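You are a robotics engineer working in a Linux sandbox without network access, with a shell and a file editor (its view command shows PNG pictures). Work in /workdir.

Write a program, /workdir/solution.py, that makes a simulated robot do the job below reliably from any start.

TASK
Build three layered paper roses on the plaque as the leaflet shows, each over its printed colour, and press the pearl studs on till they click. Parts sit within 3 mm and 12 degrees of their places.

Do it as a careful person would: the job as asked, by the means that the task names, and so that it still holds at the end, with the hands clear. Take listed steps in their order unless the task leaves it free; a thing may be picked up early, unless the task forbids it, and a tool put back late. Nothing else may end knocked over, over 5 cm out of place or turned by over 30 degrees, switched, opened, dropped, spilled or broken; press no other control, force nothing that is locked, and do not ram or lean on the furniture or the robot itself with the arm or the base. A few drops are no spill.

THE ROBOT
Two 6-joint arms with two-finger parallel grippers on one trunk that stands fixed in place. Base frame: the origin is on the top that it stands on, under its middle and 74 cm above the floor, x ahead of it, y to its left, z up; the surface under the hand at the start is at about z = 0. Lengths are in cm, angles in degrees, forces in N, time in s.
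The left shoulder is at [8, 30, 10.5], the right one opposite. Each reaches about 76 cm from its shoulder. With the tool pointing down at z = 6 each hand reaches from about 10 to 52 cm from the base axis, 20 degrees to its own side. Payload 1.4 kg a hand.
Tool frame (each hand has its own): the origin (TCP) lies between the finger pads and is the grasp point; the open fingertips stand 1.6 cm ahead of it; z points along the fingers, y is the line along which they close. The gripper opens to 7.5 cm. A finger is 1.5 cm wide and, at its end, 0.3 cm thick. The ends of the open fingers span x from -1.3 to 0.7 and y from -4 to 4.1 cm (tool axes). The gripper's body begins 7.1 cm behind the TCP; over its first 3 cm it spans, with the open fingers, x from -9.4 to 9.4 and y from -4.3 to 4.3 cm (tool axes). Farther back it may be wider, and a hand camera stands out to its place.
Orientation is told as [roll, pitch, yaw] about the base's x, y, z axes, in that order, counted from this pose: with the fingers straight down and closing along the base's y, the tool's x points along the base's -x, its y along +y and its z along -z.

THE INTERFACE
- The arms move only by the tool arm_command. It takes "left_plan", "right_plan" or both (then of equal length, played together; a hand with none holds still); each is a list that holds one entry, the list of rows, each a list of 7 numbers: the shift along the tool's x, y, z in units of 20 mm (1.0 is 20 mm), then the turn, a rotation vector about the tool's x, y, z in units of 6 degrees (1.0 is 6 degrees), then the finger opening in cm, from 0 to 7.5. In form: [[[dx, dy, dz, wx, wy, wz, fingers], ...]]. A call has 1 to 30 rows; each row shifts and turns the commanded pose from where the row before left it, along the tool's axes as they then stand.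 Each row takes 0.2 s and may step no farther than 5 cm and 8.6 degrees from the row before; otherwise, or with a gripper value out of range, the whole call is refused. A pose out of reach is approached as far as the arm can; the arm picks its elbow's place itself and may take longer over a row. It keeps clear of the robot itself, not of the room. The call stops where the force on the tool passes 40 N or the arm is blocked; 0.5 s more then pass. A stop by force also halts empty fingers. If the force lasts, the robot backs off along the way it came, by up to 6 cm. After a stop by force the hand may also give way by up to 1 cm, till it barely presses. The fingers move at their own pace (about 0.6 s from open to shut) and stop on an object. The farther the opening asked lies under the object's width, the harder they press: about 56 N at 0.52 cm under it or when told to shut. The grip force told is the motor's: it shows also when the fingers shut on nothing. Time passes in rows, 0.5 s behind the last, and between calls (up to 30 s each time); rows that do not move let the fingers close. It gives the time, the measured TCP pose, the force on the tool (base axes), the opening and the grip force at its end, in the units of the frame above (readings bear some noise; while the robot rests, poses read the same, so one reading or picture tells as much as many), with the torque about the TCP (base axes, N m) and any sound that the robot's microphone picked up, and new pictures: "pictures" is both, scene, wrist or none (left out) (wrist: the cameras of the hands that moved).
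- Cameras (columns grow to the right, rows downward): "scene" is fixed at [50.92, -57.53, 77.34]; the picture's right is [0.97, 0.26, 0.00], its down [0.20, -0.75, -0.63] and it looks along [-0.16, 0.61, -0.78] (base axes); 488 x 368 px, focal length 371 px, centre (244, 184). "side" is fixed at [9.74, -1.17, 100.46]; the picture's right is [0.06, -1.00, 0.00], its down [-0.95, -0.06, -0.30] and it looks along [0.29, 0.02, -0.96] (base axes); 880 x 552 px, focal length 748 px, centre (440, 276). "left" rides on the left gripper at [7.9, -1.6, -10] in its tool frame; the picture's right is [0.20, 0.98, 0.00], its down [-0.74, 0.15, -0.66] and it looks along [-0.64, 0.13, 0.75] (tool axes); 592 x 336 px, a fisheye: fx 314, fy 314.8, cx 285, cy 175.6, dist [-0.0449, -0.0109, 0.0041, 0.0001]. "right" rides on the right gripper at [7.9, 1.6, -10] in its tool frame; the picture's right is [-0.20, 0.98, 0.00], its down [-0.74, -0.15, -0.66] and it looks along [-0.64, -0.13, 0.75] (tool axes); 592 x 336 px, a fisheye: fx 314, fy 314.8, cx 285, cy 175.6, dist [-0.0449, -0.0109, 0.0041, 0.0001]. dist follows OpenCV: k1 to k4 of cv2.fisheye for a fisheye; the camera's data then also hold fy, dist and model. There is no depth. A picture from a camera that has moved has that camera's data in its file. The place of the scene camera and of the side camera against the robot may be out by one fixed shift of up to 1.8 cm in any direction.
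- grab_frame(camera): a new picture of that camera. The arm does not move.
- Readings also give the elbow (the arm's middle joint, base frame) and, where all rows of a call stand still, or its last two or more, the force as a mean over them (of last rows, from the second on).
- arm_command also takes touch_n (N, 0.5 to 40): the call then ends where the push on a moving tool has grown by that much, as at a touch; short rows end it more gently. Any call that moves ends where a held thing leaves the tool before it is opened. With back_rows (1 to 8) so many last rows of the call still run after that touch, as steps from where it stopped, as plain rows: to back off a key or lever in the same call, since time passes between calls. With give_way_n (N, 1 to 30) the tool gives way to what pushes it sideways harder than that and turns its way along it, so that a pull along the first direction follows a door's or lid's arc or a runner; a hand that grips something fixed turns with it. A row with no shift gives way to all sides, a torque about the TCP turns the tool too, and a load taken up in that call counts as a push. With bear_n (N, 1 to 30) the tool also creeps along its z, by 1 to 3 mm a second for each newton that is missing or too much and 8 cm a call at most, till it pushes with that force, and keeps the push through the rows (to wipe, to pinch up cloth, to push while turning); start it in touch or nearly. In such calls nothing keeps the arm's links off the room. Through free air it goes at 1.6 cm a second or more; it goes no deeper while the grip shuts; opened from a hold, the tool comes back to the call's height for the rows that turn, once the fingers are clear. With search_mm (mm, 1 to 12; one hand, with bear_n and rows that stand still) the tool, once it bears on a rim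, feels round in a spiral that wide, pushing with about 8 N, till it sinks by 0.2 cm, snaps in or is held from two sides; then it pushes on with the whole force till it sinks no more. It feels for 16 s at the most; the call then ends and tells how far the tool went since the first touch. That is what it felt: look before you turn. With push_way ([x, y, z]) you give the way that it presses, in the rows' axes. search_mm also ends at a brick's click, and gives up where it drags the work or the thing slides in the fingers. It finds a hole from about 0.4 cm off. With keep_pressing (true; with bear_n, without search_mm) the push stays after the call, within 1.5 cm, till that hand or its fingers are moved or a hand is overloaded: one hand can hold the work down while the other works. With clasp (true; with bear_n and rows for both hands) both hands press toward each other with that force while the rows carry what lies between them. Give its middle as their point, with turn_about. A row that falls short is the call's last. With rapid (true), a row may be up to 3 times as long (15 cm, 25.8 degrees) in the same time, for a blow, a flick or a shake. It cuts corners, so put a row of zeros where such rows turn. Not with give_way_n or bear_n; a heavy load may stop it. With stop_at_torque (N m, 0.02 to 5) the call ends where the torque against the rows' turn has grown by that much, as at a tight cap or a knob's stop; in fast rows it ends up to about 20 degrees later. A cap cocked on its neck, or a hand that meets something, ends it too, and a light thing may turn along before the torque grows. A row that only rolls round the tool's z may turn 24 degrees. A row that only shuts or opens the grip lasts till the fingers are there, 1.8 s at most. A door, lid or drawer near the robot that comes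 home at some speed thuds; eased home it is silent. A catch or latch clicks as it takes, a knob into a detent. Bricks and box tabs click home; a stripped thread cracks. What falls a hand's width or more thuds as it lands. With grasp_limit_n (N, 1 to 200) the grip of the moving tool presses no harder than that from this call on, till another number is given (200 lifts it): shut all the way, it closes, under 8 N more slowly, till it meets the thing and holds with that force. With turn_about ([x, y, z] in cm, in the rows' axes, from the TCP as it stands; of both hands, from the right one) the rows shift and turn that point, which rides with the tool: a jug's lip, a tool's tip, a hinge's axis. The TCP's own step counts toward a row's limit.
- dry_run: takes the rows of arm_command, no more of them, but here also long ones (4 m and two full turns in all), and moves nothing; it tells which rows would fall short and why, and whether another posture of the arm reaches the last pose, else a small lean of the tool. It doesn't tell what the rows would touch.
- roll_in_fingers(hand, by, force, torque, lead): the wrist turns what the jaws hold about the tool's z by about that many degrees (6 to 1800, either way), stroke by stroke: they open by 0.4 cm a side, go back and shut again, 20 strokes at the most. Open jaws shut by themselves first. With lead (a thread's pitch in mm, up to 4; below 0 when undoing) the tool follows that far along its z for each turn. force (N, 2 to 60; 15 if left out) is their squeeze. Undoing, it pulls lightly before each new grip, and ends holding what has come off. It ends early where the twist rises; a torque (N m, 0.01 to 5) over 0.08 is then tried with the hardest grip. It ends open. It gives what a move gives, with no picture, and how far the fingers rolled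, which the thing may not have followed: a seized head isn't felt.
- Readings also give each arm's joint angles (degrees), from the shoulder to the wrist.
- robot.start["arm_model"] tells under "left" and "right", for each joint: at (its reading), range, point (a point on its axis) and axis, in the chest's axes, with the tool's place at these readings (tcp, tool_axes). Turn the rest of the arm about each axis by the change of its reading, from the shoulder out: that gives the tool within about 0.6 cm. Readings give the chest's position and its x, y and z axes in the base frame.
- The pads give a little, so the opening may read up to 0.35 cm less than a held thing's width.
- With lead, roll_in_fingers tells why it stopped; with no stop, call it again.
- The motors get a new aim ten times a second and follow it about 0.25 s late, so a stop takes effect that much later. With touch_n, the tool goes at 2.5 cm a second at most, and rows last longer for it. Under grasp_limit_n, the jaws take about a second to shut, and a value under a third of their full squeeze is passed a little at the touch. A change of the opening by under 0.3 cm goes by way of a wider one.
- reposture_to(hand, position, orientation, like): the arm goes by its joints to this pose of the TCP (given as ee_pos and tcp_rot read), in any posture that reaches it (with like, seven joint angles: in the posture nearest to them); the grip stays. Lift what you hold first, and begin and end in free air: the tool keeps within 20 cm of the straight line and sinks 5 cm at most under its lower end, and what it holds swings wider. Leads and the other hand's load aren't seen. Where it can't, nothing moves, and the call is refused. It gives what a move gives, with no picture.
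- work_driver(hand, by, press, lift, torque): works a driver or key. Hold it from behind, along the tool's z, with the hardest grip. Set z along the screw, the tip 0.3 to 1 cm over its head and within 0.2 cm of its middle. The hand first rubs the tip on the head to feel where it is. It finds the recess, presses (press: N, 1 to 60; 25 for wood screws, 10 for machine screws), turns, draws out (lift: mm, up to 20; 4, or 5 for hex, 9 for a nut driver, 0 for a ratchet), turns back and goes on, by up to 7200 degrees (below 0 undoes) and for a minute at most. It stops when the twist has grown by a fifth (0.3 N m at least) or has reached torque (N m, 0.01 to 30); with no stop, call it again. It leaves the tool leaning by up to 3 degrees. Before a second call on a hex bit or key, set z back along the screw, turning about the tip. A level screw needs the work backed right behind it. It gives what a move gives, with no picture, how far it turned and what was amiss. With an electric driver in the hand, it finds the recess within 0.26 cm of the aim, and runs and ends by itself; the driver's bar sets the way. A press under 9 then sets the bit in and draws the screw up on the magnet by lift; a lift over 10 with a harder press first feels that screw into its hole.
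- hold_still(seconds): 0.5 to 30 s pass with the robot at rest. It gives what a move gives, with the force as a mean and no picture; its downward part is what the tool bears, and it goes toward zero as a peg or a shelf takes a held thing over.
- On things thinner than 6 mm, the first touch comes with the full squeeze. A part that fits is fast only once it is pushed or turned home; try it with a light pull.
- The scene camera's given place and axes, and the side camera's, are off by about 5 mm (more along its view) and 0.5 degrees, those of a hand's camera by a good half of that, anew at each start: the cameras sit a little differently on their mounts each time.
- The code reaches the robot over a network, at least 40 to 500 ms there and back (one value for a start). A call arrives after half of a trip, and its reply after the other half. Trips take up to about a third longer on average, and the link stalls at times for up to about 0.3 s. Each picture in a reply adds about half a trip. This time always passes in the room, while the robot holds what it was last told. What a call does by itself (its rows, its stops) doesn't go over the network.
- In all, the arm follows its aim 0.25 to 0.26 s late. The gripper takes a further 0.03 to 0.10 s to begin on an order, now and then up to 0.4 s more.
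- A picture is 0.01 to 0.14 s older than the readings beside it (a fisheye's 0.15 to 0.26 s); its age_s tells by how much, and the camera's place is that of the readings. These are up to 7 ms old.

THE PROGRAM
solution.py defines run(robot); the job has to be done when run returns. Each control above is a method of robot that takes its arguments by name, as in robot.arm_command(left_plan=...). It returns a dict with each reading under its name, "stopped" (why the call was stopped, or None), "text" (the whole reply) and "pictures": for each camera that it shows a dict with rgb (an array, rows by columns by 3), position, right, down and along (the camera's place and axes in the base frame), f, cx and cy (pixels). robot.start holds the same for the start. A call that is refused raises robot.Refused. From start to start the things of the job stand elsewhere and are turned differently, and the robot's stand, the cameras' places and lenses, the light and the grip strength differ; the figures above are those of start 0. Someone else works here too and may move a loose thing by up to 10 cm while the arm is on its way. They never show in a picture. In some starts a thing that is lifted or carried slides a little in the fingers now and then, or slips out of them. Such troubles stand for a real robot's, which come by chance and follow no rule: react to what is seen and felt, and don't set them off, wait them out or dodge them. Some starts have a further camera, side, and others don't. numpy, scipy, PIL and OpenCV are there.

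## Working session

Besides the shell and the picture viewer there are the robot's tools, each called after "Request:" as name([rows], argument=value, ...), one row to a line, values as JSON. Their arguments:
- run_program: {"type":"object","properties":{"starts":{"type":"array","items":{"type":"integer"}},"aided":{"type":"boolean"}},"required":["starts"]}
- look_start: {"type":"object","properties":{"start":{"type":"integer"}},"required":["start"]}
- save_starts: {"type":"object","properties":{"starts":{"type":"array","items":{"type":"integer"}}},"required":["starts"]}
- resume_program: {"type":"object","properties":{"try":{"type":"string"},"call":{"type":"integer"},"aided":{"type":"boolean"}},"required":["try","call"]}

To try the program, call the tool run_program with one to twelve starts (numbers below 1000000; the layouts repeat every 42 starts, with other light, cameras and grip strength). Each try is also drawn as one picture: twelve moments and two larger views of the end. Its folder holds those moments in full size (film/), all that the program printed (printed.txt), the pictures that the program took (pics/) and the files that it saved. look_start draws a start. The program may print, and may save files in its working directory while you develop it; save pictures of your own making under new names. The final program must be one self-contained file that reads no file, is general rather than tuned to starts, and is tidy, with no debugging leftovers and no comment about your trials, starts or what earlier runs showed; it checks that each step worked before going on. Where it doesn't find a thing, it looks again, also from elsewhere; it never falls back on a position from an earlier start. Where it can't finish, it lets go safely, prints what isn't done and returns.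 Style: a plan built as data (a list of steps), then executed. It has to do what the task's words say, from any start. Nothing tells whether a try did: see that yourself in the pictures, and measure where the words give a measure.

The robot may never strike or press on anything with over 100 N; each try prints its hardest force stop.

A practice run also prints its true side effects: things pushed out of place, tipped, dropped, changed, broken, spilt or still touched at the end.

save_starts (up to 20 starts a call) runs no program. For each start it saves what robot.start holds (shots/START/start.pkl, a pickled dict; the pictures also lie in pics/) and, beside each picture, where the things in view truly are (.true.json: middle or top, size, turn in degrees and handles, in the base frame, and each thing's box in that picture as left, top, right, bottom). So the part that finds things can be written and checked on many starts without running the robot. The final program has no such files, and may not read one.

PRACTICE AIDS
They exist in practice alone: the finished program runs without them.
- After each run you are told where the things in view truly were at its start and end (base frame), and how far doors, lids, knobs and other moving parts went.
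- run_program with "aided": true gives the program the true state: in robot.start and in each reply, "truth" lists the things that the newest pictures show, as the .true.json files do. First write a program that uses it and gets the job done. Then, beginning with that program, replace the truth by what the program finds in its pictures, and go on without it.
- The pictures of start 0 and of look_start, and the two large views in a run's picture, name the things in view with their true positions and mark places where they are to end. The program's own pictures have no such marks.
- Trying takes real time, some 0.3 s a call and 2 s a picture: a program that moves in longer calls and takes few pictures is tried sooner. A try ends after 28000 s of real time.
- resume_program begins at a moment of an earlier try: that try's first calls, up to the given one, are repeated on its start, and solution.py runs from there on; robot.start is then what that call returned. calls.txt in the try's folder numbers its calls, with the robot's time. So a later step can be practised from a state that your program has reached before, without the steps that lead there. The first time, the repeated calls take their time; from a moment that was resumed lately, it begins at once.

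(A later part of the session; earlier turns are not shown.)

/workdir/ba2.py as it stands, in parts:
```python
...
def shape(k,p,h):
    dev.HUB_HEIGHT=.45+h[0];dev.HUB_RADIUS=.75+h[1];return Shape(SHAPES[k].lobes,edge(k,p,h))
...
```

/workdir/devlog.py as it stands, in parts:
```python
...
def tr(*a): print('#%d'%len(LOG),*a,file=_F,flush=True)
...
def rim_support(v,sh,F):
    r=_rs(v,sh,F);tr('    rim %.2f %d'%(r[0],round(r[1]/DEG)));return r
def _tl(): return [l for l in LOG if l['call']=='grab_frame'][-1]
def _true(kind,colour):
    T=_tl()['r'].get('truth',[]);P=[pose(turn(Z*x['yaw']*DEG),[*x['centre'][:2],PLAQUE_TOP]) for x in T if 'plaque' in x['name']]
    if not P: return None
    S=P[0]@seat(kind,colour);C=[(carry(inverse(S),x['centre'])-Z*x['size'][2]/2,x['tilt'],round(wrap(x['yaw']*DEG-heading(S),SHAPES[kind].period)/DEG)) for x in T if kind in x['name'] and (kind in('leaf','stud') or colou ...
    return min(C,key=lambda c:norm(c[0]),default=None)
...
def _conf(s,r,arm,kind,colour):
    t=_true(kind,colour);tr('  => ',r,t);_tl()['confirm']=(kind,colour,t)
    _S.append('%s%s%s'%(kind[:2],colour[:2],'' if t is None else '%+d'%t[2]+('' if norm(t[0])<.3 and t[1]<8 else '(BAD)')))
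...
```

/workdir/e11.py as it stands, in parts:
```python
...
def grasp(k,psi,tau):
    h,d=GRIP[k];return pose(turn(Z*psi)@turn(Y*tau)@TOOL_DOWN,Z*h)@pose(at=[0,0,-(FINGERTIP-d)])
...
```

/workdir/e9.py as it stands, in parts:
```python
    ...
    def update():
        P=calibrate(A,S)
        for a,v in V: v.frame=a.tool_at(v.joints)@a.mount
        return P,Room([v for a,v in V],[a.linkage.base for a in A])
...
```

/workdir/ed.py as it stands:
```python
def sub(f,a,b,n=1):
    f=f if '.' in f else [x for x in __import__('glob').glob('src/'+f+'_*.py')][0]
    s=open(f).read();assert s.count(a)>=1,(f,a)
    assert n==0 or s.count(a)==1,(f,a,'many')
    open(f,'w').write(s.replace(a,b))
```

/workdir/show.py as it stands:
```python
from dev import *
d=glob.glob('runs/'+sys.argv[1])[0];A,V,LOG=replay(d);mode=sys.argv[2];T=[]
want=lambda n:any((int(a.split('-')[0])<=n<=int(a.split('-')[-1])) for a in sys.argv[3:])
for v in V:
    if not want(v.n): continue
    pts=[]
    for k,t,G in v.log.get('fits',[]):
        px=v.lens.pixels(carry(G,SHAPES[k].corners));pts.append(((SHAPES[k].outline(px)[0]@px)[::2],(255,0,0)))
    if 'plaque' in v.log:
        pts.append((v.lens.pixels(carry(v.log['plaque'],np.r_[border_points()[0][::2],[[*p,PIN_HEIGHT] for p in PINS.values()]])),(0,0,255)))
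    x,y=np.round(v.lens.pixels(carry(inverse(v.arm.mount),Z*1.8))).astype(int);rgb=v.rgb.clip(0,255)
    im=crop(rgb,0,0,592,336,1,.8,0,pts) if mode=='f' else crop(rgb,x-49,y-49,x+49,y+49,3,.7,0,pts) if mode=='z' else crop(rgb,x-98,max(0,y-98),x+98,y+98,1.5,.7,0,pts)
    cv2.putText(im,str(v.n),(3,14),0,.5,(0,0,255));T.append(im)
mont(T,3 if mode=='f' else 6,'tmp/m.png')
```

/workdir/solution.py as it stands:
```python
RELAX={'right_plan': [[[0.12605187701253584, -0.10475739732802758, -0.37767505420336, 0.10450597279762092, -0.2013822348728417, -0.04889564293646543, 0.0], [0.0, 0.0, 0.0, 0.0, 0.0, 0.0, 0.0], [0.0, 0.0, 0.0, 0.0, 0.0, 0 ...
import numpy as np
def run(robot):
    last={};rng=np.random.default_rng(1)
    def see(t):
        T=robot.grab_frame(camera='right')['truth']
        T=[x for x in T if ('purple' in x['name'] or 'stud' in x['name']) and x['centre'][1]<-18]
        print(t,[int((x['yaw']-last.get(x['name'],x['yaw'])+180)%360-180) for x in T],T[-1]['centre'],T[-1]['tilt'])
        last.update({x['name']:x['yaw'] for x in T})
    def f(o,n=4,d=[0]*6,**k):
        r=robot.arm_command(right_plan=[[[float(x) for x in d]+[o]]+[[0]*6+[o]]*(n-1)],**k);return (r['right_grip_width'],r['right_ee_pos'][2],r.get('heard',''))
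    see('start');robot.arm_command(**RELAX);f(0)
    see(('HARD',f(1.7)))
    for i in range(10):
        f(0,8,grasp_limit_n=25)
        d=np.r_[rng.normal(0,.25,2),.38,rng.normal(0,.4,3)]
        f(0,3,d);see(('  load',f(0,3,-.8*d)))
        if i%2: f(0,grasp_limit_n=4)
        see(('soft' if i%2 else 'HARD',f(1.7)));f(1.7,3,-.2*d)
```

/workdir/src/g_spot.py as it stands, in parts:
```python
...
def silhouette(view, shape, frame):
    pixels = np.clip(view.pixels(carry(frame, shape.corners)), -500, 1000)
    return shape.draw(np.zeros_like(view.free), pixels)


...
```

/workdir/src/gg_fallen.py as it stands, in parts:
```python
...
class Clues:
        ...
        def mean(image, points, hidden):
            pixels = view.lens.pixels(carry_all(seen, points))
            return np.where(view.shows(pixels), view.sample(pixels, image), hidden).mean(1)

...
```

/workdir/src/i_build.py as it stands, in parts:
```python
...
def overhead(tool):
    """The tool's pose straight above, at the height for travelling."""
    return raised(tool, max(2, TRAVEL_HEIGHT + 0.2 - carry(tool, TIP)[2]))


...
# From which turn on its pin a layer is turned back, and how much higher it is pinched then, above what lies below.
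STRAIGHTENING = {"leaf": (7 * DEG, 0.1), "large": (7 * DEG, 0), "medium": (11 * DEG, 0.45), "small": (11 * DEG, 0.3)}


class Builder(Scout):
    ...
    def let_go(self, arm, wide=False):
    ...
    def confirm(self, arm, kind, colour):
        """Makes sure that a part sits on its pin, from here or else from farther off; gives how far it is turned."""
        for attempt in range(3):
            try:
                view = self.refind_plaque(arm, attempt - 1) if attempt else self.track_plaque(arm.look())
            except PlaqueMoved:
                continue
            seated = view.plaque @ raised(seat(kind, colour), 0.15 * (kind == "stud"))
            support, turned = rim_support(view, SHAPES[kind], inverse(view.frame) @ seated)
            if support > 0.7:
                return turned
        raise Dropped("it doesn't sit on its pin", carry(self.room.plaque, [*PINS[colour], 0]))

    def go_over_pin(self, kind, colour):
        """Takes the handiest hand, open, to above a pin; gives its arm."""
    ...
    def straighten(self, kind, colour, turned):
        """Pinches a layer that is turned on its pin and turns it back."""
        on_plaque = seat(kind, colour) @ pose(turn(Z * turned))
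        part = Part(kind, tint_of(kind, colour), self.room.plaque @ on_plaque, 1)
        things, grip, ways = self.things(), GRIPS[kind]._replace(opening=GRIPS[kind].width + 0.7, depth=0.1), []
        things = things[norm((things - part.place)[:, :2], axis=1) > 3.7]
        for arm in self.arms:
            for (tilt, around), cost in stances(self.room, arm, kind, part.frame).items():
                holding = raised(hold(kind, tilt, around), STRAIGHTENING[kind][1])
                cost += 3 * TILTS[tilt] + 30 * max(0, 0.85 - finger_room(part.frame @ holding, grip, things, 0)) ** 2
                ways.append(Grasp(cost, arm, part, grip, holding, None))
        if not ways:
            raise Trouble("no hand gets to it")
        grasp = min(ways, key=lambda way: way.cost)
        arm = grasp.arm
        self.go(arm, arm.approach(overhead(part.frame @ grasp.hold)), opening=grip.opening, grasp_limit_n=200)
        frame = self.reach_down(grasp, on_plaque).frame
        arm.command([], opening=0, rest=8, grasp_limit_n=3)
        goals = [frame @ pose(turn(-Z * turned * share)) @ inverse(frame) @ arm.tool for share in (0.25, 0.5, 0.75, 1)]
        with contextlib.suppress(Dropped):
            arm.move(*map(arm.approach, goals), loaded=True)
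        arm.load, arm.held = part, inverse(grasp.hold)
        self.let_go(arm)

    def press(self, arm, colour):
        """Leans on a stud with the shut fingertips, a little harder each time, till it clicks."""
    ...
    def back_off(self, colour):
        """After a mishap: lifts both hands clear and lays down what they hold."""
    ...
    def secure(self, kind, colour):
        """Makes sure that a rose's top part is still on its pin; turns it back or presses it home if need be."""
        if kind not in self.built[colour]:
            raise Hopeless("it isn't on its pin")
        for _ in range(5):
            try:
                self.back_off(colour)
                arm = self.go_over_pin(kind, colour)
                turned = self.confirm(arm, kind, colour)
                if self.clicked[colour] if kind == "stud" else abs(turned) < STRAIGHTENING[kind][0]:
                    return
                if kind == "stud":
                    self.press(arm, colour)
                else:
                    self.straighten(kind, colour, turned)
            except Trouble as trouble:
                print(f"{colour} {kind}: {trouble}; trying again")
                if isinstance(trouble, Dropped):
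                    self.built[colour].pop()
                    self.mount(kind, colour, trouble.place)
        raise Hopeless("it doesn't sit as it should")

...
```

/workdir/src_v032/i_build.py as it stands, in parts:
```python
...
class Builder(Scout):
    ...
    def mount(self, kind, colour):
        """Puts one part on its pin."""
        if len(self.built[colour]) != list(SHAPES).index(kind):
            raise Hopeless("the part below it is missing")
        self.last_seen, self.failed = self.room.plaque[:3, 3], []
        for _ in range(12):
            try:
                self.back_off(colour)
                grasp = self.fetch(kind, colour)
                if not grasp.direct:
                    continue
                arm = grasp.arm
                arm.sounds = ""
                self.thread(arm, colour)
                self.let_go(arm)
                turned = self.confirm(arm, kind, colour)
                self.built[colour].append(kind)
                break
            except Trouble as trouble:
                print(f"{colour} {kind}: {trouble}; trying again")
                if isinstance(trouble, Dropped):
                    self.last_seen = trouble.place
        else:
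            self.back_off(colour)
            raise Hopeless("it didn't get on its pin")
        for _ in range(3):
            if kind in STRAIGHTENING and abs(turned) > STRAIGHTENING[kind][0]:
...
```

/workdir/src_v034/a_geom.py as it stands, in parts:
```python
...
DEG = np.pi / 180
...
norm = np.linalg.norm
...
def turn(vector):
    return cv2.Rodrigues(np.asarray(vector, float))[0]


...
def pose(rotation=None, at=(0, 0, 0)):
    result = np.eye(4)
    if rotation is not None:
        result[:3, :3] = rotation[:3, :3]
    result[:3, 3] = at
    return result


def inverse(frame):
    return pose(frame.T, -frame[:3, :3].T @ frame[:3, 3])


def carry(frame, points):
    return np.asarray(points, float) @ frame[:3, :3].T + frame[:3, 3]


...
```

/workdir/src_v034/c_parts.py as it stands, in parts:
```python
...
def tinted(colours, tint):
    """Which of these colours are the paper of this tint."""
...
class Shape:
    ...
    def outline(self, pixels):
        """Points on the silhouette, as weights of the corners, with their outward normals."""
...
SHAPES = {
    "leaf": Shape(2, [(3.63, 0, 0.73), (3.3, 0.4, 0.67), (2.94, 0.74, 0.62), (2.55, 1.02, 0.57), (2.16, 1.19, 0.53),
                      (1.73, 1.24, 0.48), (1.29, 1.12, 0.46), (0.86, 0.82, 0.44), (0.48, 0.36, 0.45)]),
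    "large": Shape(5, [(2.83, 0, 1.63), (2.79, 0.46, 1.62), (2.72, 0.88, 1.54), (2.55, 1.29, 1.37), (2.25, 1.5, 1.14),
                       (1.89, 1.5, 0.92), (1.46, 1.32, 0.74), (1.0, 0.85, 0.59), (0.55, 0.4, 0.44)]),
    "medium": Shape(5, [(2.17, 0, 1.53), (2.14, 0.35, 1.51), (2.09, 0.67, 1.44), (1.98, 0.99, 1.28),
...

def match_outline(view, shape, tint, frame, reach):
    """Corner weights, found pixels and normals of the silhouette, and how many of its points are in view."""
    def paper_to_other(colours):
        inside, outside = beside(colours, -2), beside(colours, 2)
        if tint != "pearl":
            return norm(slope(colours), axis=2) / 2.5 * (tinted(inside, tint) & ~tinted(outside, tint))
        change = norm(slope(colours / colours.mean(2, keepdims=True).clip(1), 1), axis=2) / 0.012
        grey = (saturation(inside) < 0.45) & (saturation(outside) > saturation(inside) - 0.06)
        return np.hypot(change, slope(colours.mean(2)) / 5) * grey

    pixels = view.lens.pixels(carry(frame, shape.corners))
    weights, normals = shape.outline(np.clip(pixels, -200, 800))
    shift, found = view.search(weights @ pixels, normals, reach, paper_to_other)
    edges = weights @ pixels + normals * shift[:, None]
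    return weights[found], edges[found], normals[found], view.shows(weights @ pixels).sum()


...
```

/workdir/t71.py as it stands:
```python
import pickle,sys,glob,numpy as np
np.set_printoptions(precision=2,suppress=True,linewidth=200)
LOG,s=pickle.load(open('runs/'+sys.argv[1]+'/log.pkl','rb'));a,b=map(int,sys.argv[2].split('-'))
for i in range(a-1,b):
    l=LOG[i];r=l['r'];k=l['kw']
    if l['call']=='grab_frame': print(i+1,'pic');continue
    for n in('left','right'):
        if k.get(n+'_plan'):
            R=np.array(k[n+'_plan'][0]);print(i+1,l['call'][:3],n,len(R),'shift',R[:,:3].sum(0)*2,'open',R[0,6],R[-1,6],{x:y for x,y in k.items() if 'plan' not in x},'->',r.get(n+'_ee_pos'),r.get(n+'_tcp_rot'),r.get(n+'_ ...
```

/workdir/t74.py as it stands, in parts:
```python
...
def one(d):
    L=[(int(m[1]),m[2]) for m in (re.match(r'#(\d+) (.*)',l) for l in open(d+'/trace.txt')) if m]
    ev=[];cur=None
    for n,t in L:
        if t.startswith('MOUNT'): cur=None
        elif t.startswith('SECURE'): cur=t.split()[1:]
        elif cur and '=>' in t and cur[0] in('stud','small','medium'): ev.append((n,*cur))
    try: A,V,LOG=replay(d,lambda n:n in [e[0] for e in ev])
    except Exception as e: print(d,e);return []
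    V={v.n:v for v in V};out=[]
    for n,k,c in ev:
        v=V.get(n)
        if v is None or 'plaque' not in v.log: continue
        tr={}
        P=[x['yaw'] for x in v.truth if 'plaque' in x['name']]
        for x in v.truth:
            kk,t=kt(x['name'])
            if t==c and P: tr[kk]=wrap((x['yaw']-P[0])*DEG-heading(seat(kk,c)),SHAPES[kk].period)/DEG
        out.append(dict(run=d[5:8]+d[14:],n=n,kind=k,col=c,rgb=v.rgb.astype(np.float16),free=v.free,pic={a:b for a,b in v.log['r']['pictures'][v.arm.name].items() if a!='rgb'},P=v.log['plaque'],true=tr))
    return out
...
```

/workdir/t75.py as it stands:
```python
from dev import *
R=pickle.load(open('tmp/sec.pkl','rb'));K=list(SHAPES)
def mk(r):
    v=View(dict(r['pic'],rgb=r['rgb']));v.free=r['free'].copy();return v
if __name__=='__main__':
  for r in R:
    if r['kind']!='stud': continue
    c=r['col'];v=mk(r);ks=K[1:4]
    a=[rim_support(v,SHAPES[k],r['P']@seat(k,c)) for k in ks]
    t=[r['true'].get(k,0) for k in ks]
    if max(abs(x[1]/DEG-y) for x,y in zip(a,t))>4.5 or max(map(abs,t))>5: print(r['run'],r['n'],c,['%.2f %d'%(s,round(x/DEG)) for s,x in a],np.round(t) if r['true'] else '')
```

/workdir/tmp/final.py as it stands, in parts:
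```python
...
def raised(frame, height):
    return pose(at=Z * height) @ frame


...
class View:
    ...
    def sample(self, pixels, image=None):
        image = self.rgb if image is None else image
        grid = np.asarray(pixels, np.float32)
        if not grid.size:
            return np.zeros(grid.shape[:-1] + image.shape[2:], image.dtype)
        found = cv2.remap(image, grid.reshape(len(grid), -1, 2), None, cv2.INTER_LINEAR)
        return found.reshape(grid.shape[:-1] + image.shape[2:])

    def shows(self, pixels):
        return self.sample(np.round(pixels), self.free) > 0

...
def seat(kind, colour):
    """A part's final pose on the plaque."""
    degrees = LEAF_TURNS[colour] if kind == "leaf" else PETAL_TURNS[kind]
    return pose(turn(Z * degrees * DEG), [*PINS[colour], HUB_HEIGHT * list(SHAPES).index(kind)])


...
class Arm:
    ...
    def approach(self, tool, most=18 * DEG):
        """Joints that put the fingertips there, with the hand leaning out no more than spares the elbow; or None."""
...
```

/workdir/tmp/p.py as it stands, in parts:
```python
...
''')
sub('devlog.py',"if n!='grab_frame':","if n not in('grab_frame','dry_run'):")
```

```bash
cd /workdir; sed -n '/MOUNT stud purple/,$p' runs/035_start108/trace.txt | cut -c1-130 | tail -22; python t71.py 035_start108 1274-1290; rm tmp/m.png; python show.py 035_start108 z 1270-1292 1225-1240
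```

```text
#1253     down [ 0.08  0.04  0.19] 53
#1254     down [ 0.06 -0.02  0.25] 53
#1256     held [ 0.02 -0.02  2.11] lean 0 z 0.06 0.75 1.27
#1258     held [ 0.02 -0.02  2.11] lean 5 z 6.94 0.95 1.27
#1262     held [ 0.02 -0.02  2.11] lean 0 z 6.64 0.86 1.27
#1262       tip [-1.98 -1.77 -2.58] sd [ 0.01  0.01  0.02] true [ 0.00  0.00 -0.65] [5.9, 4.9, 1.5]
#1265   over [  49   10  106   66    0    2]
#1266     held [ 0.02 -0.02  2.11] lean 1 z 4.95 0.67 1.27
#1266       tip [ 0.16 -0.04 -0.93] sd [ 0.01  0.01  0.02] true [ 0.00  0.00 -0.65] [0.9, 0.6, 0.5]
#1272     held [ 0.02 -0.02  2.11] lean 1 z 4.45 0.79 1.27
#1272       tip [-0.12 -0.17 -0.43] sd [ 0.01  0.01  0.02] true [ 0.00  0.00 -0.65] [-1.2, -1.4, 0.1]
#1278     held [ 0.02 -0.02  2.11] lean 2 z 4.32 0.64 1.27
#1278       tip [-0.07 -0.02 -0.31] sd [ 0.01  0.01  0.02] true [ 0.00  0.00 -0.65] [-1.2, -1.2, 0.1]
#1281     held [ 0.02 -0.02  2.11] lean 3 z 3.75 0.68 1.27
#1281       tip [ 0.03  0.09  0.29] sd [ 0.01  0.01  0.02] true [ 0.00  0.00 -0.65] [-0.9, -1.0, 2.0]
#1282       arm_command ['heard: snap']
#1284       arm_command ['heard: pop']
#1287     rim 1.00 0
#1287   =>  0 None
#1287 SECURE stud purple
#1291     rim 1.00 0
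#1291   =>  0 None
1274 arm right 3 shift [-0.6   0.25  0.1 ] open 0.0 0.0 {} -> [23.48, -10.43, 6.74] [-0.2, 2.2, 51.1] 1.27 24.3 1866.0
1275 arm right 3 shift [ 0.39  0.08 -0.07] open 0.0 0.0 {} -> [23.38, -10.45, 6.73] [-0.2, 2.4, 51.2] 1.27 24.0 1867.2
1276 arm right 3 shift [-0.29 -0.35  0.05] open 0.0 0.0 {} -> [23.48, -10.46, 6.73] [-0.4, 2.3, 51.1] 1.27 24.1 1868.4
1277 arm right 3 shift [ 0.17  0.27 -0.03] open 0.0 0.0 {} -> [23.43, -10.46, 6.71] [-0.3, 2.4, 51.2] 1.27 24.5 1869.5
1278 pic
1279 arm right 3 shift [-0.22  0.27  0.04] open 0.0 0.0 {} -> [23.41, -10.41, 6.7] [-0.1, 2.3, 51.2] 1.27 24.8 1870.8
1280 arm right 4 shift [ 0.09 -0.    0.7 ] open 0.0 0.0 {} -> [23.34, -10.49, 6.14] [-0.1, 3.7, 51.2] 1.27 24.3 1872.2
1281 pic
1282 arm right 3 shift [-0.36  0.11  0.21] open 0.0 0.0 {} -> [23.39, -10.34, 5.99] [0.1, 3.5, 51.2] 1.27 24.8 1873.6
1283 arm right 3 shift [ 0.14 -0.23 -0.48] open 0.0 0.0 {} -> [23.38, -10.36, 6.01] [0.0, 3.6, 51.2] 1.27 24.5 1874.8
1284 arm right 4 shift [0. 0. 0.] open 1.72 1.72 {} -> [23.29, -10.25, 6.4] [0.5, 3.1, 51.1] 1.77 0.1 1876.3
1285 arm right 4 shift [ 0.76  0.04 -2.35] open 1.72 1.72 {} -> [23.25, -10.36, 7.77] [0.4, 0.6, 51.2] 1.77 0.1 1877.7
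1286 arm right 5 shift [-0.61 -0.32 -3.17] open 1.72 1.72 {} -> [23.4, -10.47, 10.33] [0.4, 0.4, 50.9] 1.77 0.0 1879.3
1287 pic
1289 dry right 5 shift [ 0.14 -0.11  1.48] open 1.72 1.72 {} -> None None None None None
1290 arm right 5 shift [ 0.21 -0.5   1.63] open 7.5 7.5 {'grasp_limit_n': 200} -> [23.31, -10.65, 8.87] [-0.9, 0.4, 40.8] 7.48 0.1 1882.1
```

View /workdir/tmp/m.png

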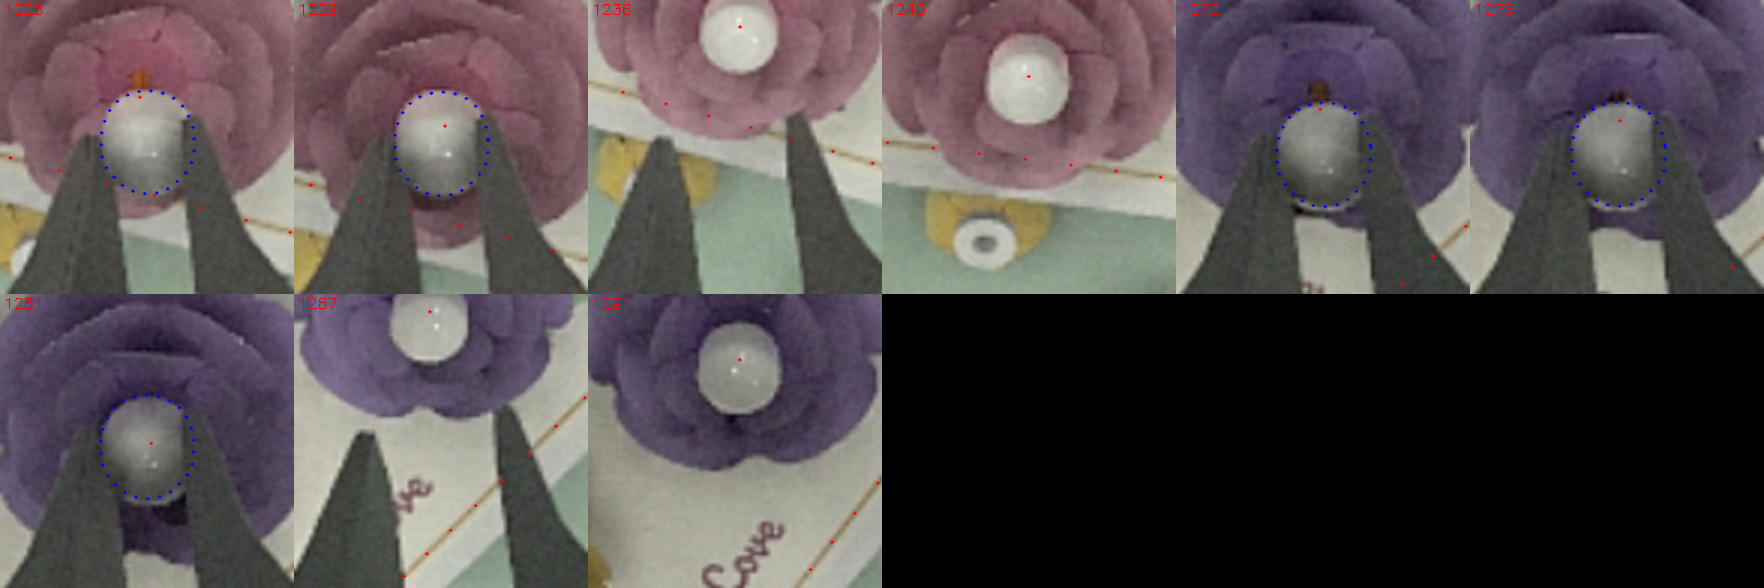

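```bash
cd /workdir; cat > x_rel.py <<'E'
import numpy as np
def run(robot):
    last={};rng=np.random.default_rng(1)
    def see(t):
        T=robot.grab_frame(camera='right')['truth']
        T=[x for x in T if ('purple' in x['name'] or 'stud' in x['name']) and x['centre'][1]<-18]
        print(t,[int((x['yaw']-last.get(x['name'],x['yaw'])+180)%360-180) for x in T],T[-1]['centre'][2])
        last.update({x['name']:x['yaw'] for x in T})
    def f(o,n=4,d=[0]*6,**k):
        r=robot.arm_command(right_plan=[[[float(x) for x in d]+[o]]+[[0]*6+[o]]*(n-1)],**k);return '%s %s %s %s'%(r['right_grip_width'],r['right_gripper_force'],r['right_ee_pos'][2],r.get('heard',''))
    see('start');robot.arm_command(**RELAX);f(0,grasp_limit_n=3)
    see(('soft',f(1.7)));f(0,8,grasp_limit_n=25)
    d=np.r_[rng.normal(0,.25,2),.38,rng.normal(0,.4,3)];f(0,3,d);f(0,3,-.8*d);f(0,grasp_limit_n=3);see(('soft',f(1.7)))
    f(1.7,3,[0,0,.33,0,0,0]);f(1.7,3,[0,0,-.25,0,0,0])
    for i in range(18):
        a=f(0,8,grasp_limit_n=25)
        if i%3==1: a=f(0,grasp_limit_n=3)
        if i%3==2: a=f(1.3)
        see((['HARD','soft','two'][i%3],a,f(1.7)))
E
cat tmp/relax70.txt x_rel.py > solution.py
```

```text
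(no output)
```

Request:
resume_program(try="035_start70", call=1018, aided=true)

```text
start 70: the program ran to its end; ended at 1520 s after 79 calls; force stops 0; side effects: none; picture: runs/039_start70/film.png
truly, at the start (base frame, cm): rose plaque middle [35.9, -13.1, 2.0], turned -94.0 degrees; paper leaf pair middle [27.3, 10.3, 0.8], turned -23.0 degrees; large pink petal layer middle [9.6, -8.6, 0.8], turned 23.0 degrees; medium pink petal layer middle [36.8, -55.3, 0.8], turned 110.0 degrees; small pink petal layer middle [10.7, -41.0, 0.6], turned -166.0 degrees; paper leaf pair middle [37.2, 12.4, 0.8], turned -138.0 degrees; large yellow petal layer middle [40.8, 22.4, 0.9], turned -165.0 degrees; medium yellow petal layer middle [20.5, -19.5, 0.8], turned 116.0 degrees; small yellow petal layer middle [24.4, -29.0, 0.7], turned -38.0 degrees; paper leaf pair middle [21.4, -10.1, 0.4], turned -68.0 degrees; large purple petal layer middle [45.9, 8.5, 1.2], turned -100.0 degrees; medium purple petal layer middle [35.1, -46.0, 1.2], turned 80.0 degrees; small purple petal layer middle [61.4, -41.0, 0.6], turned -9.0 degrees; pearl stud middle [50.7, -8.8, 0.7], turned 92.0 degrees; pearl stud middle [36.5, -28.8, 0.7], turned -29.0 degrees; brass wedge middle [40.8, 32.8, 1.5], turned -94.0 degrees
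truly, at the end (base frame, cm): rose plaque middle [35.9, -13.1, 2.0], turned -94.0 degrees; paper leaf pair middle [34.9, -20.8, 2.0], turned -149.0 degrees; large pink petal layer middle [36.0, -5.3, 2.9], turned -58.0 degrees; medium pink petal layer middle [36.0, -5.2, 3.3], turned -166.0 degrees; small pink petal layer middle [36.1, -5.2, 3.6], turned -58.0 degrees; paper leaf pair middle [36.0, -5.2, 2.0], turned 140.0 degrees; large yellow petal layer middle [37.7, -13.2, 2.9], turned 158.0 degrees; medium yellow petal layer middle [37.7, -13.2, 3.3], turned 49.0 degrees; small yellow petal layer middle [37.7, -13.2, 3.6], turned -131.0 degrees; paper leaf pair middle [37.6, -13.2, 2.0], turned -83.0 degrees; large purple petal layer middle [34.9, -20.8, 2.9], turned -130.0 degrees; medium purple petal layer middle [34.9, -20.8, 3.3], turned 180.0 degrees; small purple petal layer middle [34.9, -20.8, 3.6], turned -16.0 degrees; pearl stud middle [34.9, -20.8, 4.2], turned 30.0 degrees; pearl stud middle [37.7, -13.2, 4.2], turned -12.0 degrees; pearl stud middle [36.1, -5.2, 4.2], turned -61.0 degrees
start [0, 0, 0, 0] 4.4
('soft', '1.68 0.0 5.78 ') [-1, -32, -48, -24] 4.4
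('soft', '1.68 0.0 5.67 ') [0, 0, 4, -1] 4.2
('HARD', '1.25 26.7 5.6 ', '1.68 0.1 5.64 ') [0, 0, 0, 0] 4.2
('soft', '1.3 6.4 5.64 ', '1.8 0.1 5.64 ') [0, 1, 1, 0] 4.2
('two', '1.32 2.5 5.64 ', '1.73 0.0 5.64 ') [0, 1, 0, 0] 4.2
('HARD', '1.25 18.6 5.64 ', '1.75 0.0 5.64 ') [0, 0, 0, 0] 4.2
('soft', '1.3 6.1 5.63 ', '1.7 0.1 5.63 ') [0, 0, 0, 0] 4.2
('two', '1.55 0.0 5.63 ', '1.75 0.1 5.62 ') [0, -2, -1, 0] 4.2
('HARD', '1.25 26.8 5.63 ', '1.75 0.0 5.63 ') [0, 0, 0, -1] 4.2
('soft', '1.3 6.6 5.63 ', '1.7 0.1 5.64 ') [0, 1, 2, 1] 4.2
('two', '1.52 0.1 5.64 ', '1.73 0.1 5.64 ') [0, 0, -2, 0] 4.2
('HARD', '1.25 26.2 5.63 ', '1.75 0.1 5.63 ') [0, 0, 0, 0] 4.2
('soft', '1.3 6.0 5.63 ', '1.7 0.0 5.63 ') [0, 0, 0, 0] 4.2
('two', '1.35 0.5 5.65 ', '1.75 0.0 5.65 ') [0, 1, 0, 0] 4.2
('HARD', '1.25 19.4 5.64 ', '1.75 0.0 5.64 ') [0, 0, 0, 0] 4.2
('soft', '1.25 18.9 5.64 ', '1.75 0.1 5.64 ') [0, 0, 0, 0] 4.2
('two', '1.73 0.0 5.64 ', '1.7 0.1 5.64 ') [0, 0, 0, 0] 4.2
('HARD', '1.25 26.3 5.64 ', '1.73 0.1 5.64 ') [0, 0, -1, 0] 4.2
('soft', '1.3 6.3 5.64 ', '1.7 0.1 5.64 ') [0, 15, 14, 0] 4.2
('two', '1.32 2.9 5.64 ', '1.73 0.1 5.64 ') [0, 0, 0, 0] 4.2
```

```bash
cd /workdir; cat e31.py; cat ed.py; grep -n "sounds\|rim_support" src/*.py; grep -n "def seat" -B3 -A14 src/*.py; grep -n "def silhouette" -A8 src/*.py; grep -h "heard" runs/03[45]*/trace.txt | sed 's/.*heard/heard/' | sort | uniq -c
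```

```text
def run(robot):
    def show(r,n='right'):
        print(r['clock'],r[n+'_grip_width'],r[n+'_gripper_force'],r['right_ee_pos'],[(x['name'][:2],x['yaw'],x['tilt']) for x in r['truth'] if 'yellow' in x['name']] if n=='right' else '')
    show(robot.start)
    for op,k in SEQ:
        show(robot.arm_command(right_plan=[[[0,0,0,0,0,0,op]]],**k))
    for op in (3,3.1,3.3,3.65,4.1,4.7,4.6):
        print(op,end=' ');show(robot.arm_command(left_plan=[[[0,0,0.1,0,0,0,op]]]),'left')
SEQ=[(0,dict(grasp_limit_n=2)),(0,{}),(1.75,{}),(1.75,{})]
def sub(f,a,b,n=1):
    f=f if '.' in f else [x for x in __import__('glob').glob('src/'+f+'_*.py')][0]
    s=open(f).read();assert s.count(a)>=1,(f,a)
    assert n==0 or s.count(a)==1,(f,a,'many')
    open(f,'w').write(s.replace(a,b))
src/c_parts.py:144:def rim_support(view, shape, frame):
src/e_arm.py:57:        self.sounds, self.load, self.held = "", None, None
src/e_arm.py:64:        self.sounds += str(reply.get("heard", ""))
src/i_build.py:455:            shifted = norm(offset(self.first_held, arm.held)[:3]) > 0.2 and "snap" not in arm.sounds
src/i_build.py:521:            self.shift_load(arm, self.sight_pin(arm, colour) - Z * depth, ANY_WAY, 0.09, 3 * ("snap" not in arm.sounds))
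src/i_build.py:522:            if "snap" in arm.sounds:
src/i_build.py:539:            support, turned = rim_support(view, SHAPES[kind], inverse(view.frame) @ seated)
src/i_build.py:584:        arm.sounds = ""
src/i_build.py:597:            if "snap" not in arm.sounds:
src/i_build.py:601:        self.clicked[colour] = "snap" in arm.sounds
src/i_build.py:637:                    grasp.arm.sounds = ""
src/i_build.py:640:                    self.clicked[colour] = kind == "stud" and "snap" in grasp.arm.sounds
src/d_plaque.py-18-PETAL_TURNS = {"large": 36, "medium": 0, "small": 36, "stud": 0}
src/d_plaque.py-19-
src/d_plaque.py-20-
src/d_plaque.py:21:def seat(kind, colour):
src/d_plaque.py-22-    """A part's final pose on the plaque."""
src/d_plaque.py-23-    degrees = LEAF_TURNS[colour] if kind == "leaf" else PETAL_TURNS[kind]
src/d_plaque.py-24-    return pose(turn(Z * degrees * DEG), [*PINS[colour], HUB_HEIGHT * list(SHAPES).index(kind)])
src/d_plaque.py-25-
src/d_plaque.py-26-
src/d_plaque.py-27-def on_tip(kind, colour):
src/d_plaque.py-28-    """That pose, lifted to the tip of the pin."""
src/d_plaque.py-29-    return pose(seat(kind, colour), [*PINS[colour], PIN_HEIGHT])
src/d_plaque.py-30-
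src/d_plaque.py-31-
src/d_plaque.py-32-def tint_of(kind, colour):
src/d_plaque.py-33-    return {"leaf": "green", "stud": "pearl"}.get(kind, colour)
src/d_plaque.py-34-
src/d_plaque.py-35-
src/g_spot.py:44:def silhouette(view, shape, frame):
src/g_spot.py-45-    pixels = np.clip(view.pixels(carry(frame, shape.corners)), -500, 1000)
src/g_spot.py-46-    return shape.draw(np.zeros_like(view.free), pixels)
src/g_spot.py-47-
src/g_spot.py-48-
src/g_spot.py-49-def centroid(mask):
src/g_spot.py-50-    moments = cv2.moments(mask, True)
src/g_spot.py-51-    return np.array([moments["m10"], moments["m01"]]) / max(moments["m00"], 1)
src/g_spot.py-52-
      1 heard: pop']
     66 heard: snap']
      1 heard: thud', 'stopped in row 13 (right hand): the held thing left the tool; the commanded pose is now the measured one']
```

```bash
cd /workdir; cp -r src src_v035; python - <<'E'
from ed import sub
s=open('src/c_parts.py').read();a=s.index('def rim_support');b=s.index('def match_outline')
open('src/c_parts.py','w').write(s[:a]+'''def rims(view, shape, frame):
    """For each turn of a part (camera frame): the light's slopes across and along its outline, and which are in view.

    Their rows go round the outline, and their columns through small shifts of it.
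    """
    light = np.log(cv2.GaussianBlur(view.rgb, (0, 0), 0.8) + 10)
    slopes = [np.gradient(light, axis=axis) for axis in (1, 0)]
    shifts = np.array(list(itertools.product(np.arange(-3, 3.1, 0.75), repeat=2)))
    for angle in np.arange(-shape.period / 2, shape.period / 2, 2 * DEG) if shape.lobes else [0]:
        pixels = view.lens.pixels(carry(frame @ pose(turn(Z * angle)), shape.corners))
        weights, normals = shape.outline(pixels)
        grid, (x, y) = (weights @ pixels)[:, None] + shifts, normals.T[..., None, None]
        right, down = (view.sample(grid, image) for image in slopes)
        yield angle, right * x + down * y, right * y - down * x, view.shows(grid)


def rim_support(view, shape, frame):
    """How well a picture's edges follow the rim of a part (camera frame), however it is turned."""
    return max(((np.tanh(norm(across, axis=2) / 0.06) * shown).sum(0) / shown.sum(0).clip(len(shown) / 2)).max()
               for _, across, _, shown in rims(view, shape, frame))


def rim_turn(view, shape, frame, contrast):
    """A part's turn from a pose (camera frame). contrast is 1 if it is lighter than what lies behind it, else -1."""
    scores = []
    for angle, across, along, shown in rims(view, shape, frame):
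        across, along = across.mean(2), along.mean(2)
        edge = (across ** 2 - along ** 2) / (across ** 2 + along ** 2 + 0.02 ** 2) - contrast * np.tanh(across / 0.05)
        scores.append(((edge * shown).mean(0).max(), angle))
    return max(scores)[1]


'''+s[b:])
sub('e','''self.sounds, self.load, self.held = "", None, None''','''self.snapped, self.load, self.held = False, None, None''')
sub('e','''        self.sounds += str(reply.get("heard", ""))
''','''        for sound in re.findall("snap|pop", str(reply.get("heard", ""))):
            self.snapped = sound == "snap"
''')
sub('i','''> 0.2 and "snap" not in arm.sounds''','''> 0.2 and not arm.snapped''')
sub('i','''3 * ("snap" not in arm.sounds))
            if "snap" in arm.sounds:''','''0 if arm.snapped else 3)
            if arm.snapped:''')
sub('i','''        arm.sounds = ""
        arm.command''','''        arm.snapped = False
        arm.command''')
sub('i','''if "snap" not in arm.sounds:''','''if not arm.snapped:''')
sub('i','''= "snap" in arm.sounds''','''= arm.snapped''')
sub('i','''grasp.arm.sounds = ""''','''grasp.arm.snapped = False''')
sub('i','''and "snap" in grasp.arm.sounds''','''and grasp.arm.snapped''')
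sub('i','''from here or else from farther off; gives how far it is turned."""''','''from here or else from farther off; gives the view."""''')
sub('i','''            support, turned = rim_support(view, SHAPES[kind], inverse(view.frame) @ seated)
            if support > 0.7:
                return turned''','''            if rim_support(view, SHAPES[kind], inverse(view.frame) @ seated) > 0.7:
                return view''')
sub('i','''"medium": (11 * DEG, 0.45), "small": (11 * DEG, 0.3)}
''','''"medium": (9 * DEG, 0.45), "small": (9 * DEG, 0.3)}


def layer_turns(view, colour, kinds):
    """How far each paper layer of a rose is turned on its pin."""
    rose = ndimage.binary_fill_holes(tinted(cv2.GaussianBlur(view.rgb, (0, 0), 1), colour))
    rose, free, turns = cv2.erode(rose.astype(np.uint8), np.ones((5, 5))), view.free, {}
    for kind in reversed(kinds):
        frame, inner = view.plaque @ seat(kind, colour), kind in ("medium", "small")
        view.free = free & rose if inner else free
        if kind != "stud":
            turns[kind] = rim_turn(view, SHAPES[kind], inverse(view.frame) @ frame, 1 if inner else -1)
        free = free & 1 - cv2.dilate(silhouette(view, SHAPES[kind], frame), np.ones((5, 5)))
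    return turns
''')
sub('i','''is still on its pin; turns it back or presses it home if need be."""''','''is still on its pin; presses a stud home, and turns layers back."""''')
sub('i','''        for _ in range(5):
            try:
                self.back_off(colour)
                arm = self.go_over_pin(kind, colour)
                turned = self.confirm(arm, kind, colour)
                if self.clicked[colour] if kind == "stud" else abs(turned) < STRAIGHTENING[kind][0]:
                    return
                if kind == "stud":
                    self.press(arm, colour)
                else:
                    self.straighten(kind, colour, turned)
''','''        for _ in range(12):
            try:
                self.back_off(colour)
                arm, layers = self.go_over_pin(kind, colour), self.built[colour]
                turns = layer_turns(self.confirm(arm, kind, colour), colour, layers)
                askew = [layer for layer in layers[1:4] or layers if abs(turns[layer]) > STRAIGHTENING[layer][0]]
                if kind == "stud" and not self.clicked[colour]:
                    self.press(arm, colour)
                elif askew:
                    worst = max(askew, key=lambda layer: abs(turns[layer]) - 3 * DEG * layers.index(layer))
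                    self.straighten(worst, colour, turns[worst])
                else:
                    return
''')
sub('i','''        arm = grasp.arm
        self.go(arm, arm.approach(overhead(part.frame @ grasp.hold)), opening=grip.opening, grasp_limit_n=200)
''','''        arm, grasp.arm.snapped = grasp.arm, self.clicked[colour]
        self.go(arm, arm.approach(overhead(part.frame @ grasp.hold)), opening=grip.opening, grasp_limit_n=200)
''')
sub('i','''        arm.load, arm.held = part, inverse(grasp.hold)
        self.let_go(arm)
''','''        arm.load, arm.held = part, inverse(grasp.hold)
        self.let_go(arm)
        self.clicked[colour] = arm.snapped
''')
sub('devlog.py',"""tr('    rim %.2f %d'%(r[0],round(r[1]/DEG)));return r""","""tr('    rim %.2f'%r);return r
_lt=layer_turns
def layer_turns(v,c,ks):
    r=_lt(v,c,ks);tr('  turns',[round(r[k]/DEG) for k in ks if k in r],[(_true(k,c) or [0,0,''])[2] for k in ks if k in r] if 'truth' in _tl()['r'] else '');return r""")
sub('devlog.py',"tr('  => ',r,t)","tr('  => ',t or '')")
E
head -14 src/a_geom.py; cat e12.py | head -40; cat x_twist.py
```

```text
"""Builds three layered paper roses on the pins of a plaque and presses the pearl studs on.

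Lengths are in cm and angles in radians. A pose is a 4 x 4 matrix.
"""
import contextlib
import copy
import functools
import itertools
from collections import namedtuple

import cv2
import numpy as np
from scipy import ndimage
from scipy.linalg import block_diag
def six(F): return np.r_[F[:3,3],turn_vector(F)/DEG]
def restore(robot,d,n):
    L,s=_pk.load(open('/workdir/runs/'+d+'/log.pkl','rb'))
    class Rb: start=s
    A={k:Arm(Rb,k) for k in ('left','right')}
    for l in L[:n]:
        if 'frame' in l: a=A[l['arm']];a.mount,a.balance,a.error=l['mount'],l['balance'],l['error'] if len(l['error'])>20 else np.r_[l['error'][6:9],np.zeros(9),l['error'][:6],np.zeros(5)]
        if 'plaque' in l: P=l['frame']@l['plaque']
        if 'left_ee_pos' in l['r']:
            for a in A.values():
                a.note(l['r']);a.robot=robot
                if a.name+'_plan' in l['kw']: a.opening=l['kw'][a.name+'_plan'][0][-1][6]
    return A,P
def run(robot):
    A,P=restore(robot,'014_start21',343);a=A['right'];a.take_stock();col='pink';seat=pose(at=[*PINS[col],0]);bare=['purple']
    H=pose(TOOL_DOWN,[.3+OFF,.04,1.72]);pt=H[:3,3]
    def track(P):
        v=a.look();f=find_plaque(v,[P],bare,loose([.5,.5,.2],.006,.02),(16,8,4,2));v.log['plaque']=f[0]
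        G,I,q=fit_part(v,'stud','pearl',inverse(a.mount)@H,loose([.3,.05,.03],.01,.001),(8,4,2));v.log['fits']=[('stud','pearl',G)]
        P=v.frame@f[0];print('look',six(inverse(P@seat)@a.tool@H)[:3],(a.mount@G)[:3,3],[(x['foot_top_z'],x['tilt']) for x in v.log['r']['truth'] if 'stud' in x['name'] and x['centre'][2]>2]);return P
    st=lambda s:print(s,carry(inverse(P@seat)@a.tool,pt),a.reply['right_force'],(a.aim-a.joints)/DEG,len(LOG))
    P=track(P);a.creep(pt,carry(P@seat,Z*2.8),UPRIGHT_BY_SHOULDER,.1);st('up')
    for i in range(3):
        P=track(P);tip=carry(P@seat,Z*PIN_HEIGHT);way=a.jacobian(pt)[:3,1];now=carry(a.tool,pt);goal=tip+way*(now-tip)[2]/way[2]
        if norm(goal-now)<.05: break
        a.creep(pt,goal,SIDEWAYS_BY_WRIST,.03);st('side')
    a.creep(pt,carry(P@seat,Z*2.1),UPRIGHT_BY_SHOULDER,.1,3);st('down');P=track(P)
    for o in OPTS:
        try: a.command([],rest=8,**o)
        except Trouble as e: print(e)
        st(str(o));a.take_stock()
    P=track(P);a.command([],opening=1.9,rest=4);a.move(a.solve(raised(a.tool,3),0));track(P)
# development only: lay every first layer of the pink rose askew, to exercise straighten()
_ot=on_tip
def on_tip(kind,colour): return _ot(kind,colour)@pose(turn(Z*DEG*({'leaf':25,'large':-18,'medium':15,'small':-16,'stud':0}[kind] if colour=='pink' else 0)))
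```

```bash
cd /workdir; python - <<'E'
from ed import sub
sub('a','import itertools\n','import itertools\nimport re\n')
sub('i','free = free & 1 - cv2.dilate(silhouette(view, SHAPES[kind], frame), np.ones((5, 5)))','free = free & (1 - cv2.dilate(silhouette(view, SHAPES[kind], frame), np.ones((5, 5))))')
E
sed -i "s/ and cur\[0\] in('stud','small','medium')//" t74.py; OMP_NUM_THREADS=1 python t74.py 034 035
cat > t80.py <<'E'
from t75 import *
import multiprocessing as mp
def job(i):
    r=R[i];v=mk(r);v.frame=np.eye(4);v.plaque=r['P'];ks=K[:K.index(r['kind'])+1]
    s=rim_support(v,SHAPES[r['kind']],r['P']@raised(seat(r['kind'],r['col']),.15*(r['kind']=='stud')))
    t=layer_turns(v,r['col'],ks);return s,[round(t[k]/DEG) for k in ks[:4]]
with mp.Pool(2) as p: O=p.map(job,range(len(R)))
for r,(s,t) in zip(R,O):
    if max(map(abs,t))>3 or s<.78: print(r['run'],r['n'],r['col'],r['kind'],'%.2f'%s,t)
E
time OMP_NUM_THREADS=1 python t80.py
```

```text
395 0
03440 372 purple large 0.98 [0, -18]
03440 574 yellow medium 0.98 [0, 8, 0]
03440 578 purple medium 0.97 [0, -30, 0]
03440 855 pink stud 1.00 [4, 0, 2, 0]
03440 1111 yellow stud 1.00 [2, 6, 0, 2]
03440 1129 yellow stud 1.00 [0, 10, 0, 2]
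03440 1215 purple stud 1.00 [0, -32, 0, 2]
03440 1234 purple stud 1.00 [0, -32, 0, 0]
03441 410 pink large 0.85 [2, 6]
03441 414 yellow large 0.95 [0, 8]
03441 418 purple large 0.90 [2, -16]
03441 605 pink medium 0.96 [4, -2, 0]
03453 380 pink large 0.95 [6, 2]
03453 384 yellow large 0.94 [0, -4]
03453 388 purple large 0.88 [-2, -10]
03453 545 yellow medium 0.98 [4, 0, 0]
03453 699 yellow small 0.98 [6, 0, -2, -2]
03456 395 pink large 0.85 [0, 6]
03456 399 yellow large 0.96 [2, 6]
03456 563 yellow medium 0.93 [0, 4, 0]
03456 745 yellow small 0.95 [0, -4, 0, 0]
03456 1138 yellow stud 1.00 [0, -6, 0, 2]
03458 359 pink large 0.87 [0, 18]
03458 363 yellow large 0.96 [0, 12]
03458 367 purple large 0.92 [-4, 0]
03458 621 pink medium 0.95 [-4, -2, -2]
03458 893 yellow stud 1.00 [-4, 0, -2, -2]
03459 411 pink large 0.89 [2, 8]
03459 415 yellow large 0.96 [0, -10]
03459 419 purple large 0.93 [-2, 16]
03464 411 pink large 0.85 [2, -12]
03464 415 yellow large 0.95 [0, 6]
03464 577 purple medium 0.93 [-6, 0, 0]
03464 1261 purple stud 1.00 [-4, 0, 2, 2]
03465 390 yellow large 0.96 [0, -10]
03465 394 purple large 0.91 [0, -18]
03465 1720 purple stud 1.00 [2, 2, 4, -4]
03466 427 purple large 0.97 [-14, 0]
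03466 580 purple medium 0.97 [-16, -2, 0]
03466 801 purple small 0.99 [-16, -2, -2, 0]
03466 1762 purple stud 1.00 [-14, -2, -4, -10]
03467 200 purple leaf 0.94 [-12]
03467 395 pink large 0.90 [-2, -6]
03467 399 yellow large 0.96 [0, -6]
03467 541 yellow medium 0.94 [0, -10, 0]
03467 716 yellow small 0.98 [0, -8, 0, 0]
03467 806 yellow stud 1.00 [0, -10, 0, 0]
03467 825 yellow stud 1.00 [0, -10, 0, -2]
03467 868 purple stud 1.00 [-4, 0, 2, 0]
03468 486 pink large 0.93 [-2, -28]
03468 490 yellow large 0.96 [0, -22]
03468 494 purple large 0.95 [-4, 0]
03468 718 yellow medium 0.98 [2, -6, 0]
03468 722 purple medium 0.94 [-4, 0, 0]
03468 1798 purple stud 1.00 [-6, 0, 0, 2]
03469 369 pink large 0.91 [6, -18]
03469 373 yellow large 0.97 [0, -12]
03469 377 purple large 0.94 [4, 0]
03469 573 yellow medium 0.95 [0, 6, 0]
03469 809 purple small 0.93 [-4, 0, 0, 2]
03469 874 pink stud 1.00 [4, 0, 0, -2]
035106 382 yellow large 0.96 [0, 8]
035106 386 purple large 0.94 [-2, 6]
035106 510 pink medium 0.97 [-4, 0, 0]
035106 514 yellow medium 0.94 [0, -32, -2]
035106 760 pink stud 1.00 [-6, 0, 0, 0]
035106 833 yellow stud 1.00 [0, -2, -6, -4]
035106 887 purple stud 1.00 [2, 2, 10, 20]
035107 379 pink large 0.91 [0, -12]
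035107 383 yellow large 0.96 [0, -10]
035107 387 purple large 0.91 [0, -8]
035107 532 yellow medium 0.98 [0, 6, 0]
035107 684 yellow small 0.95 [0, -10, 0, -2]
035107 743 pink stud 1.00 [-4, 0, 2, 0]
035107 805 yellow stud 1.00 [0, -16, 2, 0]
035108 446 yellow large 0.96 [2, 24]
035108 1196 pink small 0.95 [0, 0, -4, 0]
035108 1291 purple stud 1.00 [0, 0, 2, -12]
035110 504 yellow large 0.98 [0, -22]
035110 683 yellow medium 0.99 [0, 4, 0]
035110 855 purple small 0.97 [-4, 0, 0, 2]
035110 958 yellow stud 1.00 [0, 4, 0, 0]
035110 1017 purple stud 1.00 [-8, 0, 0, 0]
035110 1033 purple stud 1.00 [-6, 0, 0, 0]
03570 436 pink large 0.86 [0, 8]
03570 440 yellow large 0.96 [0, 10]
03570 842 yellow small 0.94 [0, 8, -2, 0]
03570 846 purple small 0.90 [-4, 0, 0, 0]
03570 981 yellow stud 1.00 [0, 4, 0, 0]
03570 1027 purple stud 1.00 [-2, 0, -12, -24]
03570 1044 purple stud 1.00 [2, 2, -14, -26]
03571 398 pink large 0.87 [2, -36]
03571 402 yellow large 0.96 [0, 4]
03571 599 pink medium 0.96 [4, 0, 0]
03571 603 yellow medium 0.99 [0, 10, 0]
03571 763 pink small 0.99 [4, 2, 0, 0]
03571 767 yellow small 0.98 [0, -20, 0, -2]
03571 823 pink stud 1.00 [4, 2, 0, 0]
03571 889 yellow stud 1.00 [0, -4, 0, 0]
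03571 908 yellow stud 1.00 [0, 8, 0, -2]
03573 392 pink large 0.88 [2, -12]
03573 396 yellow large 0.96 [0, -16]
03573 400 purple large 0.91 [0, 8]
03573 584 yellow medium 0.97 [0, 8, 0]
03576 407 yellow large 0.97 [-2, -34]
03576 411 purple large 0.92 [0, -32]
03576 711 yellow small 0.98 [-2, -36, 0, 0]
03576 785 pink stud 1.00 [-4, 0, 2, 0]
03579 894 pink large 0.98 [2, -26]
03579 1022 pink medium 0.86 [4, 0, 0]
03579 1026 yellow medium 0.93 [0, -6, 0]
03579 1137 yellow small 0.95 [0, -8, -2, 0]
03579 1279 yellow stud 1.00 [0, 8, 0, 0]
03579 1297 yellow stud 1.00 [-2, -20, 0, 2]
03580 411 pink large 0.88 [0, 14]
03580 415 yellow large 0.96 [0, 8]
03580 419 purple large 0.93 [0, 6]
03580 605 yellow medium 0.98 [2, -24, 10]
03580 609 purple medium 0.95 [4, 0, 0]
03580 748 yellow small 0.98 [2, 4, 10, 0]
03580 752 purple small 0.98 [-2, 0, 0, 4]
03580 871 yellow stud 1.00 [2, 14, 10, 0]
03580 932 purple stud 1.00 [0, 0, 0, 4]
03580 950 purple stud 1.00 [2, 0, 0, 4]
03581 426 yellow large 0.96 [0, 6]
03595 473 pink large 0.94 [-2, 6]
03595 477 yellow large 0.96 [2, 4]
03595 481 purple large 0.90 [0, -12]
03595 665 purple large 0.90 [0, -10]
03595 713 yellow medium 0.92 [2, -4, 0]
03595 862 pink small 0.98 [-2, -4, 0, 0]
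real	1m25.177s
user	2m39.530s
sys	0m6.874s
```

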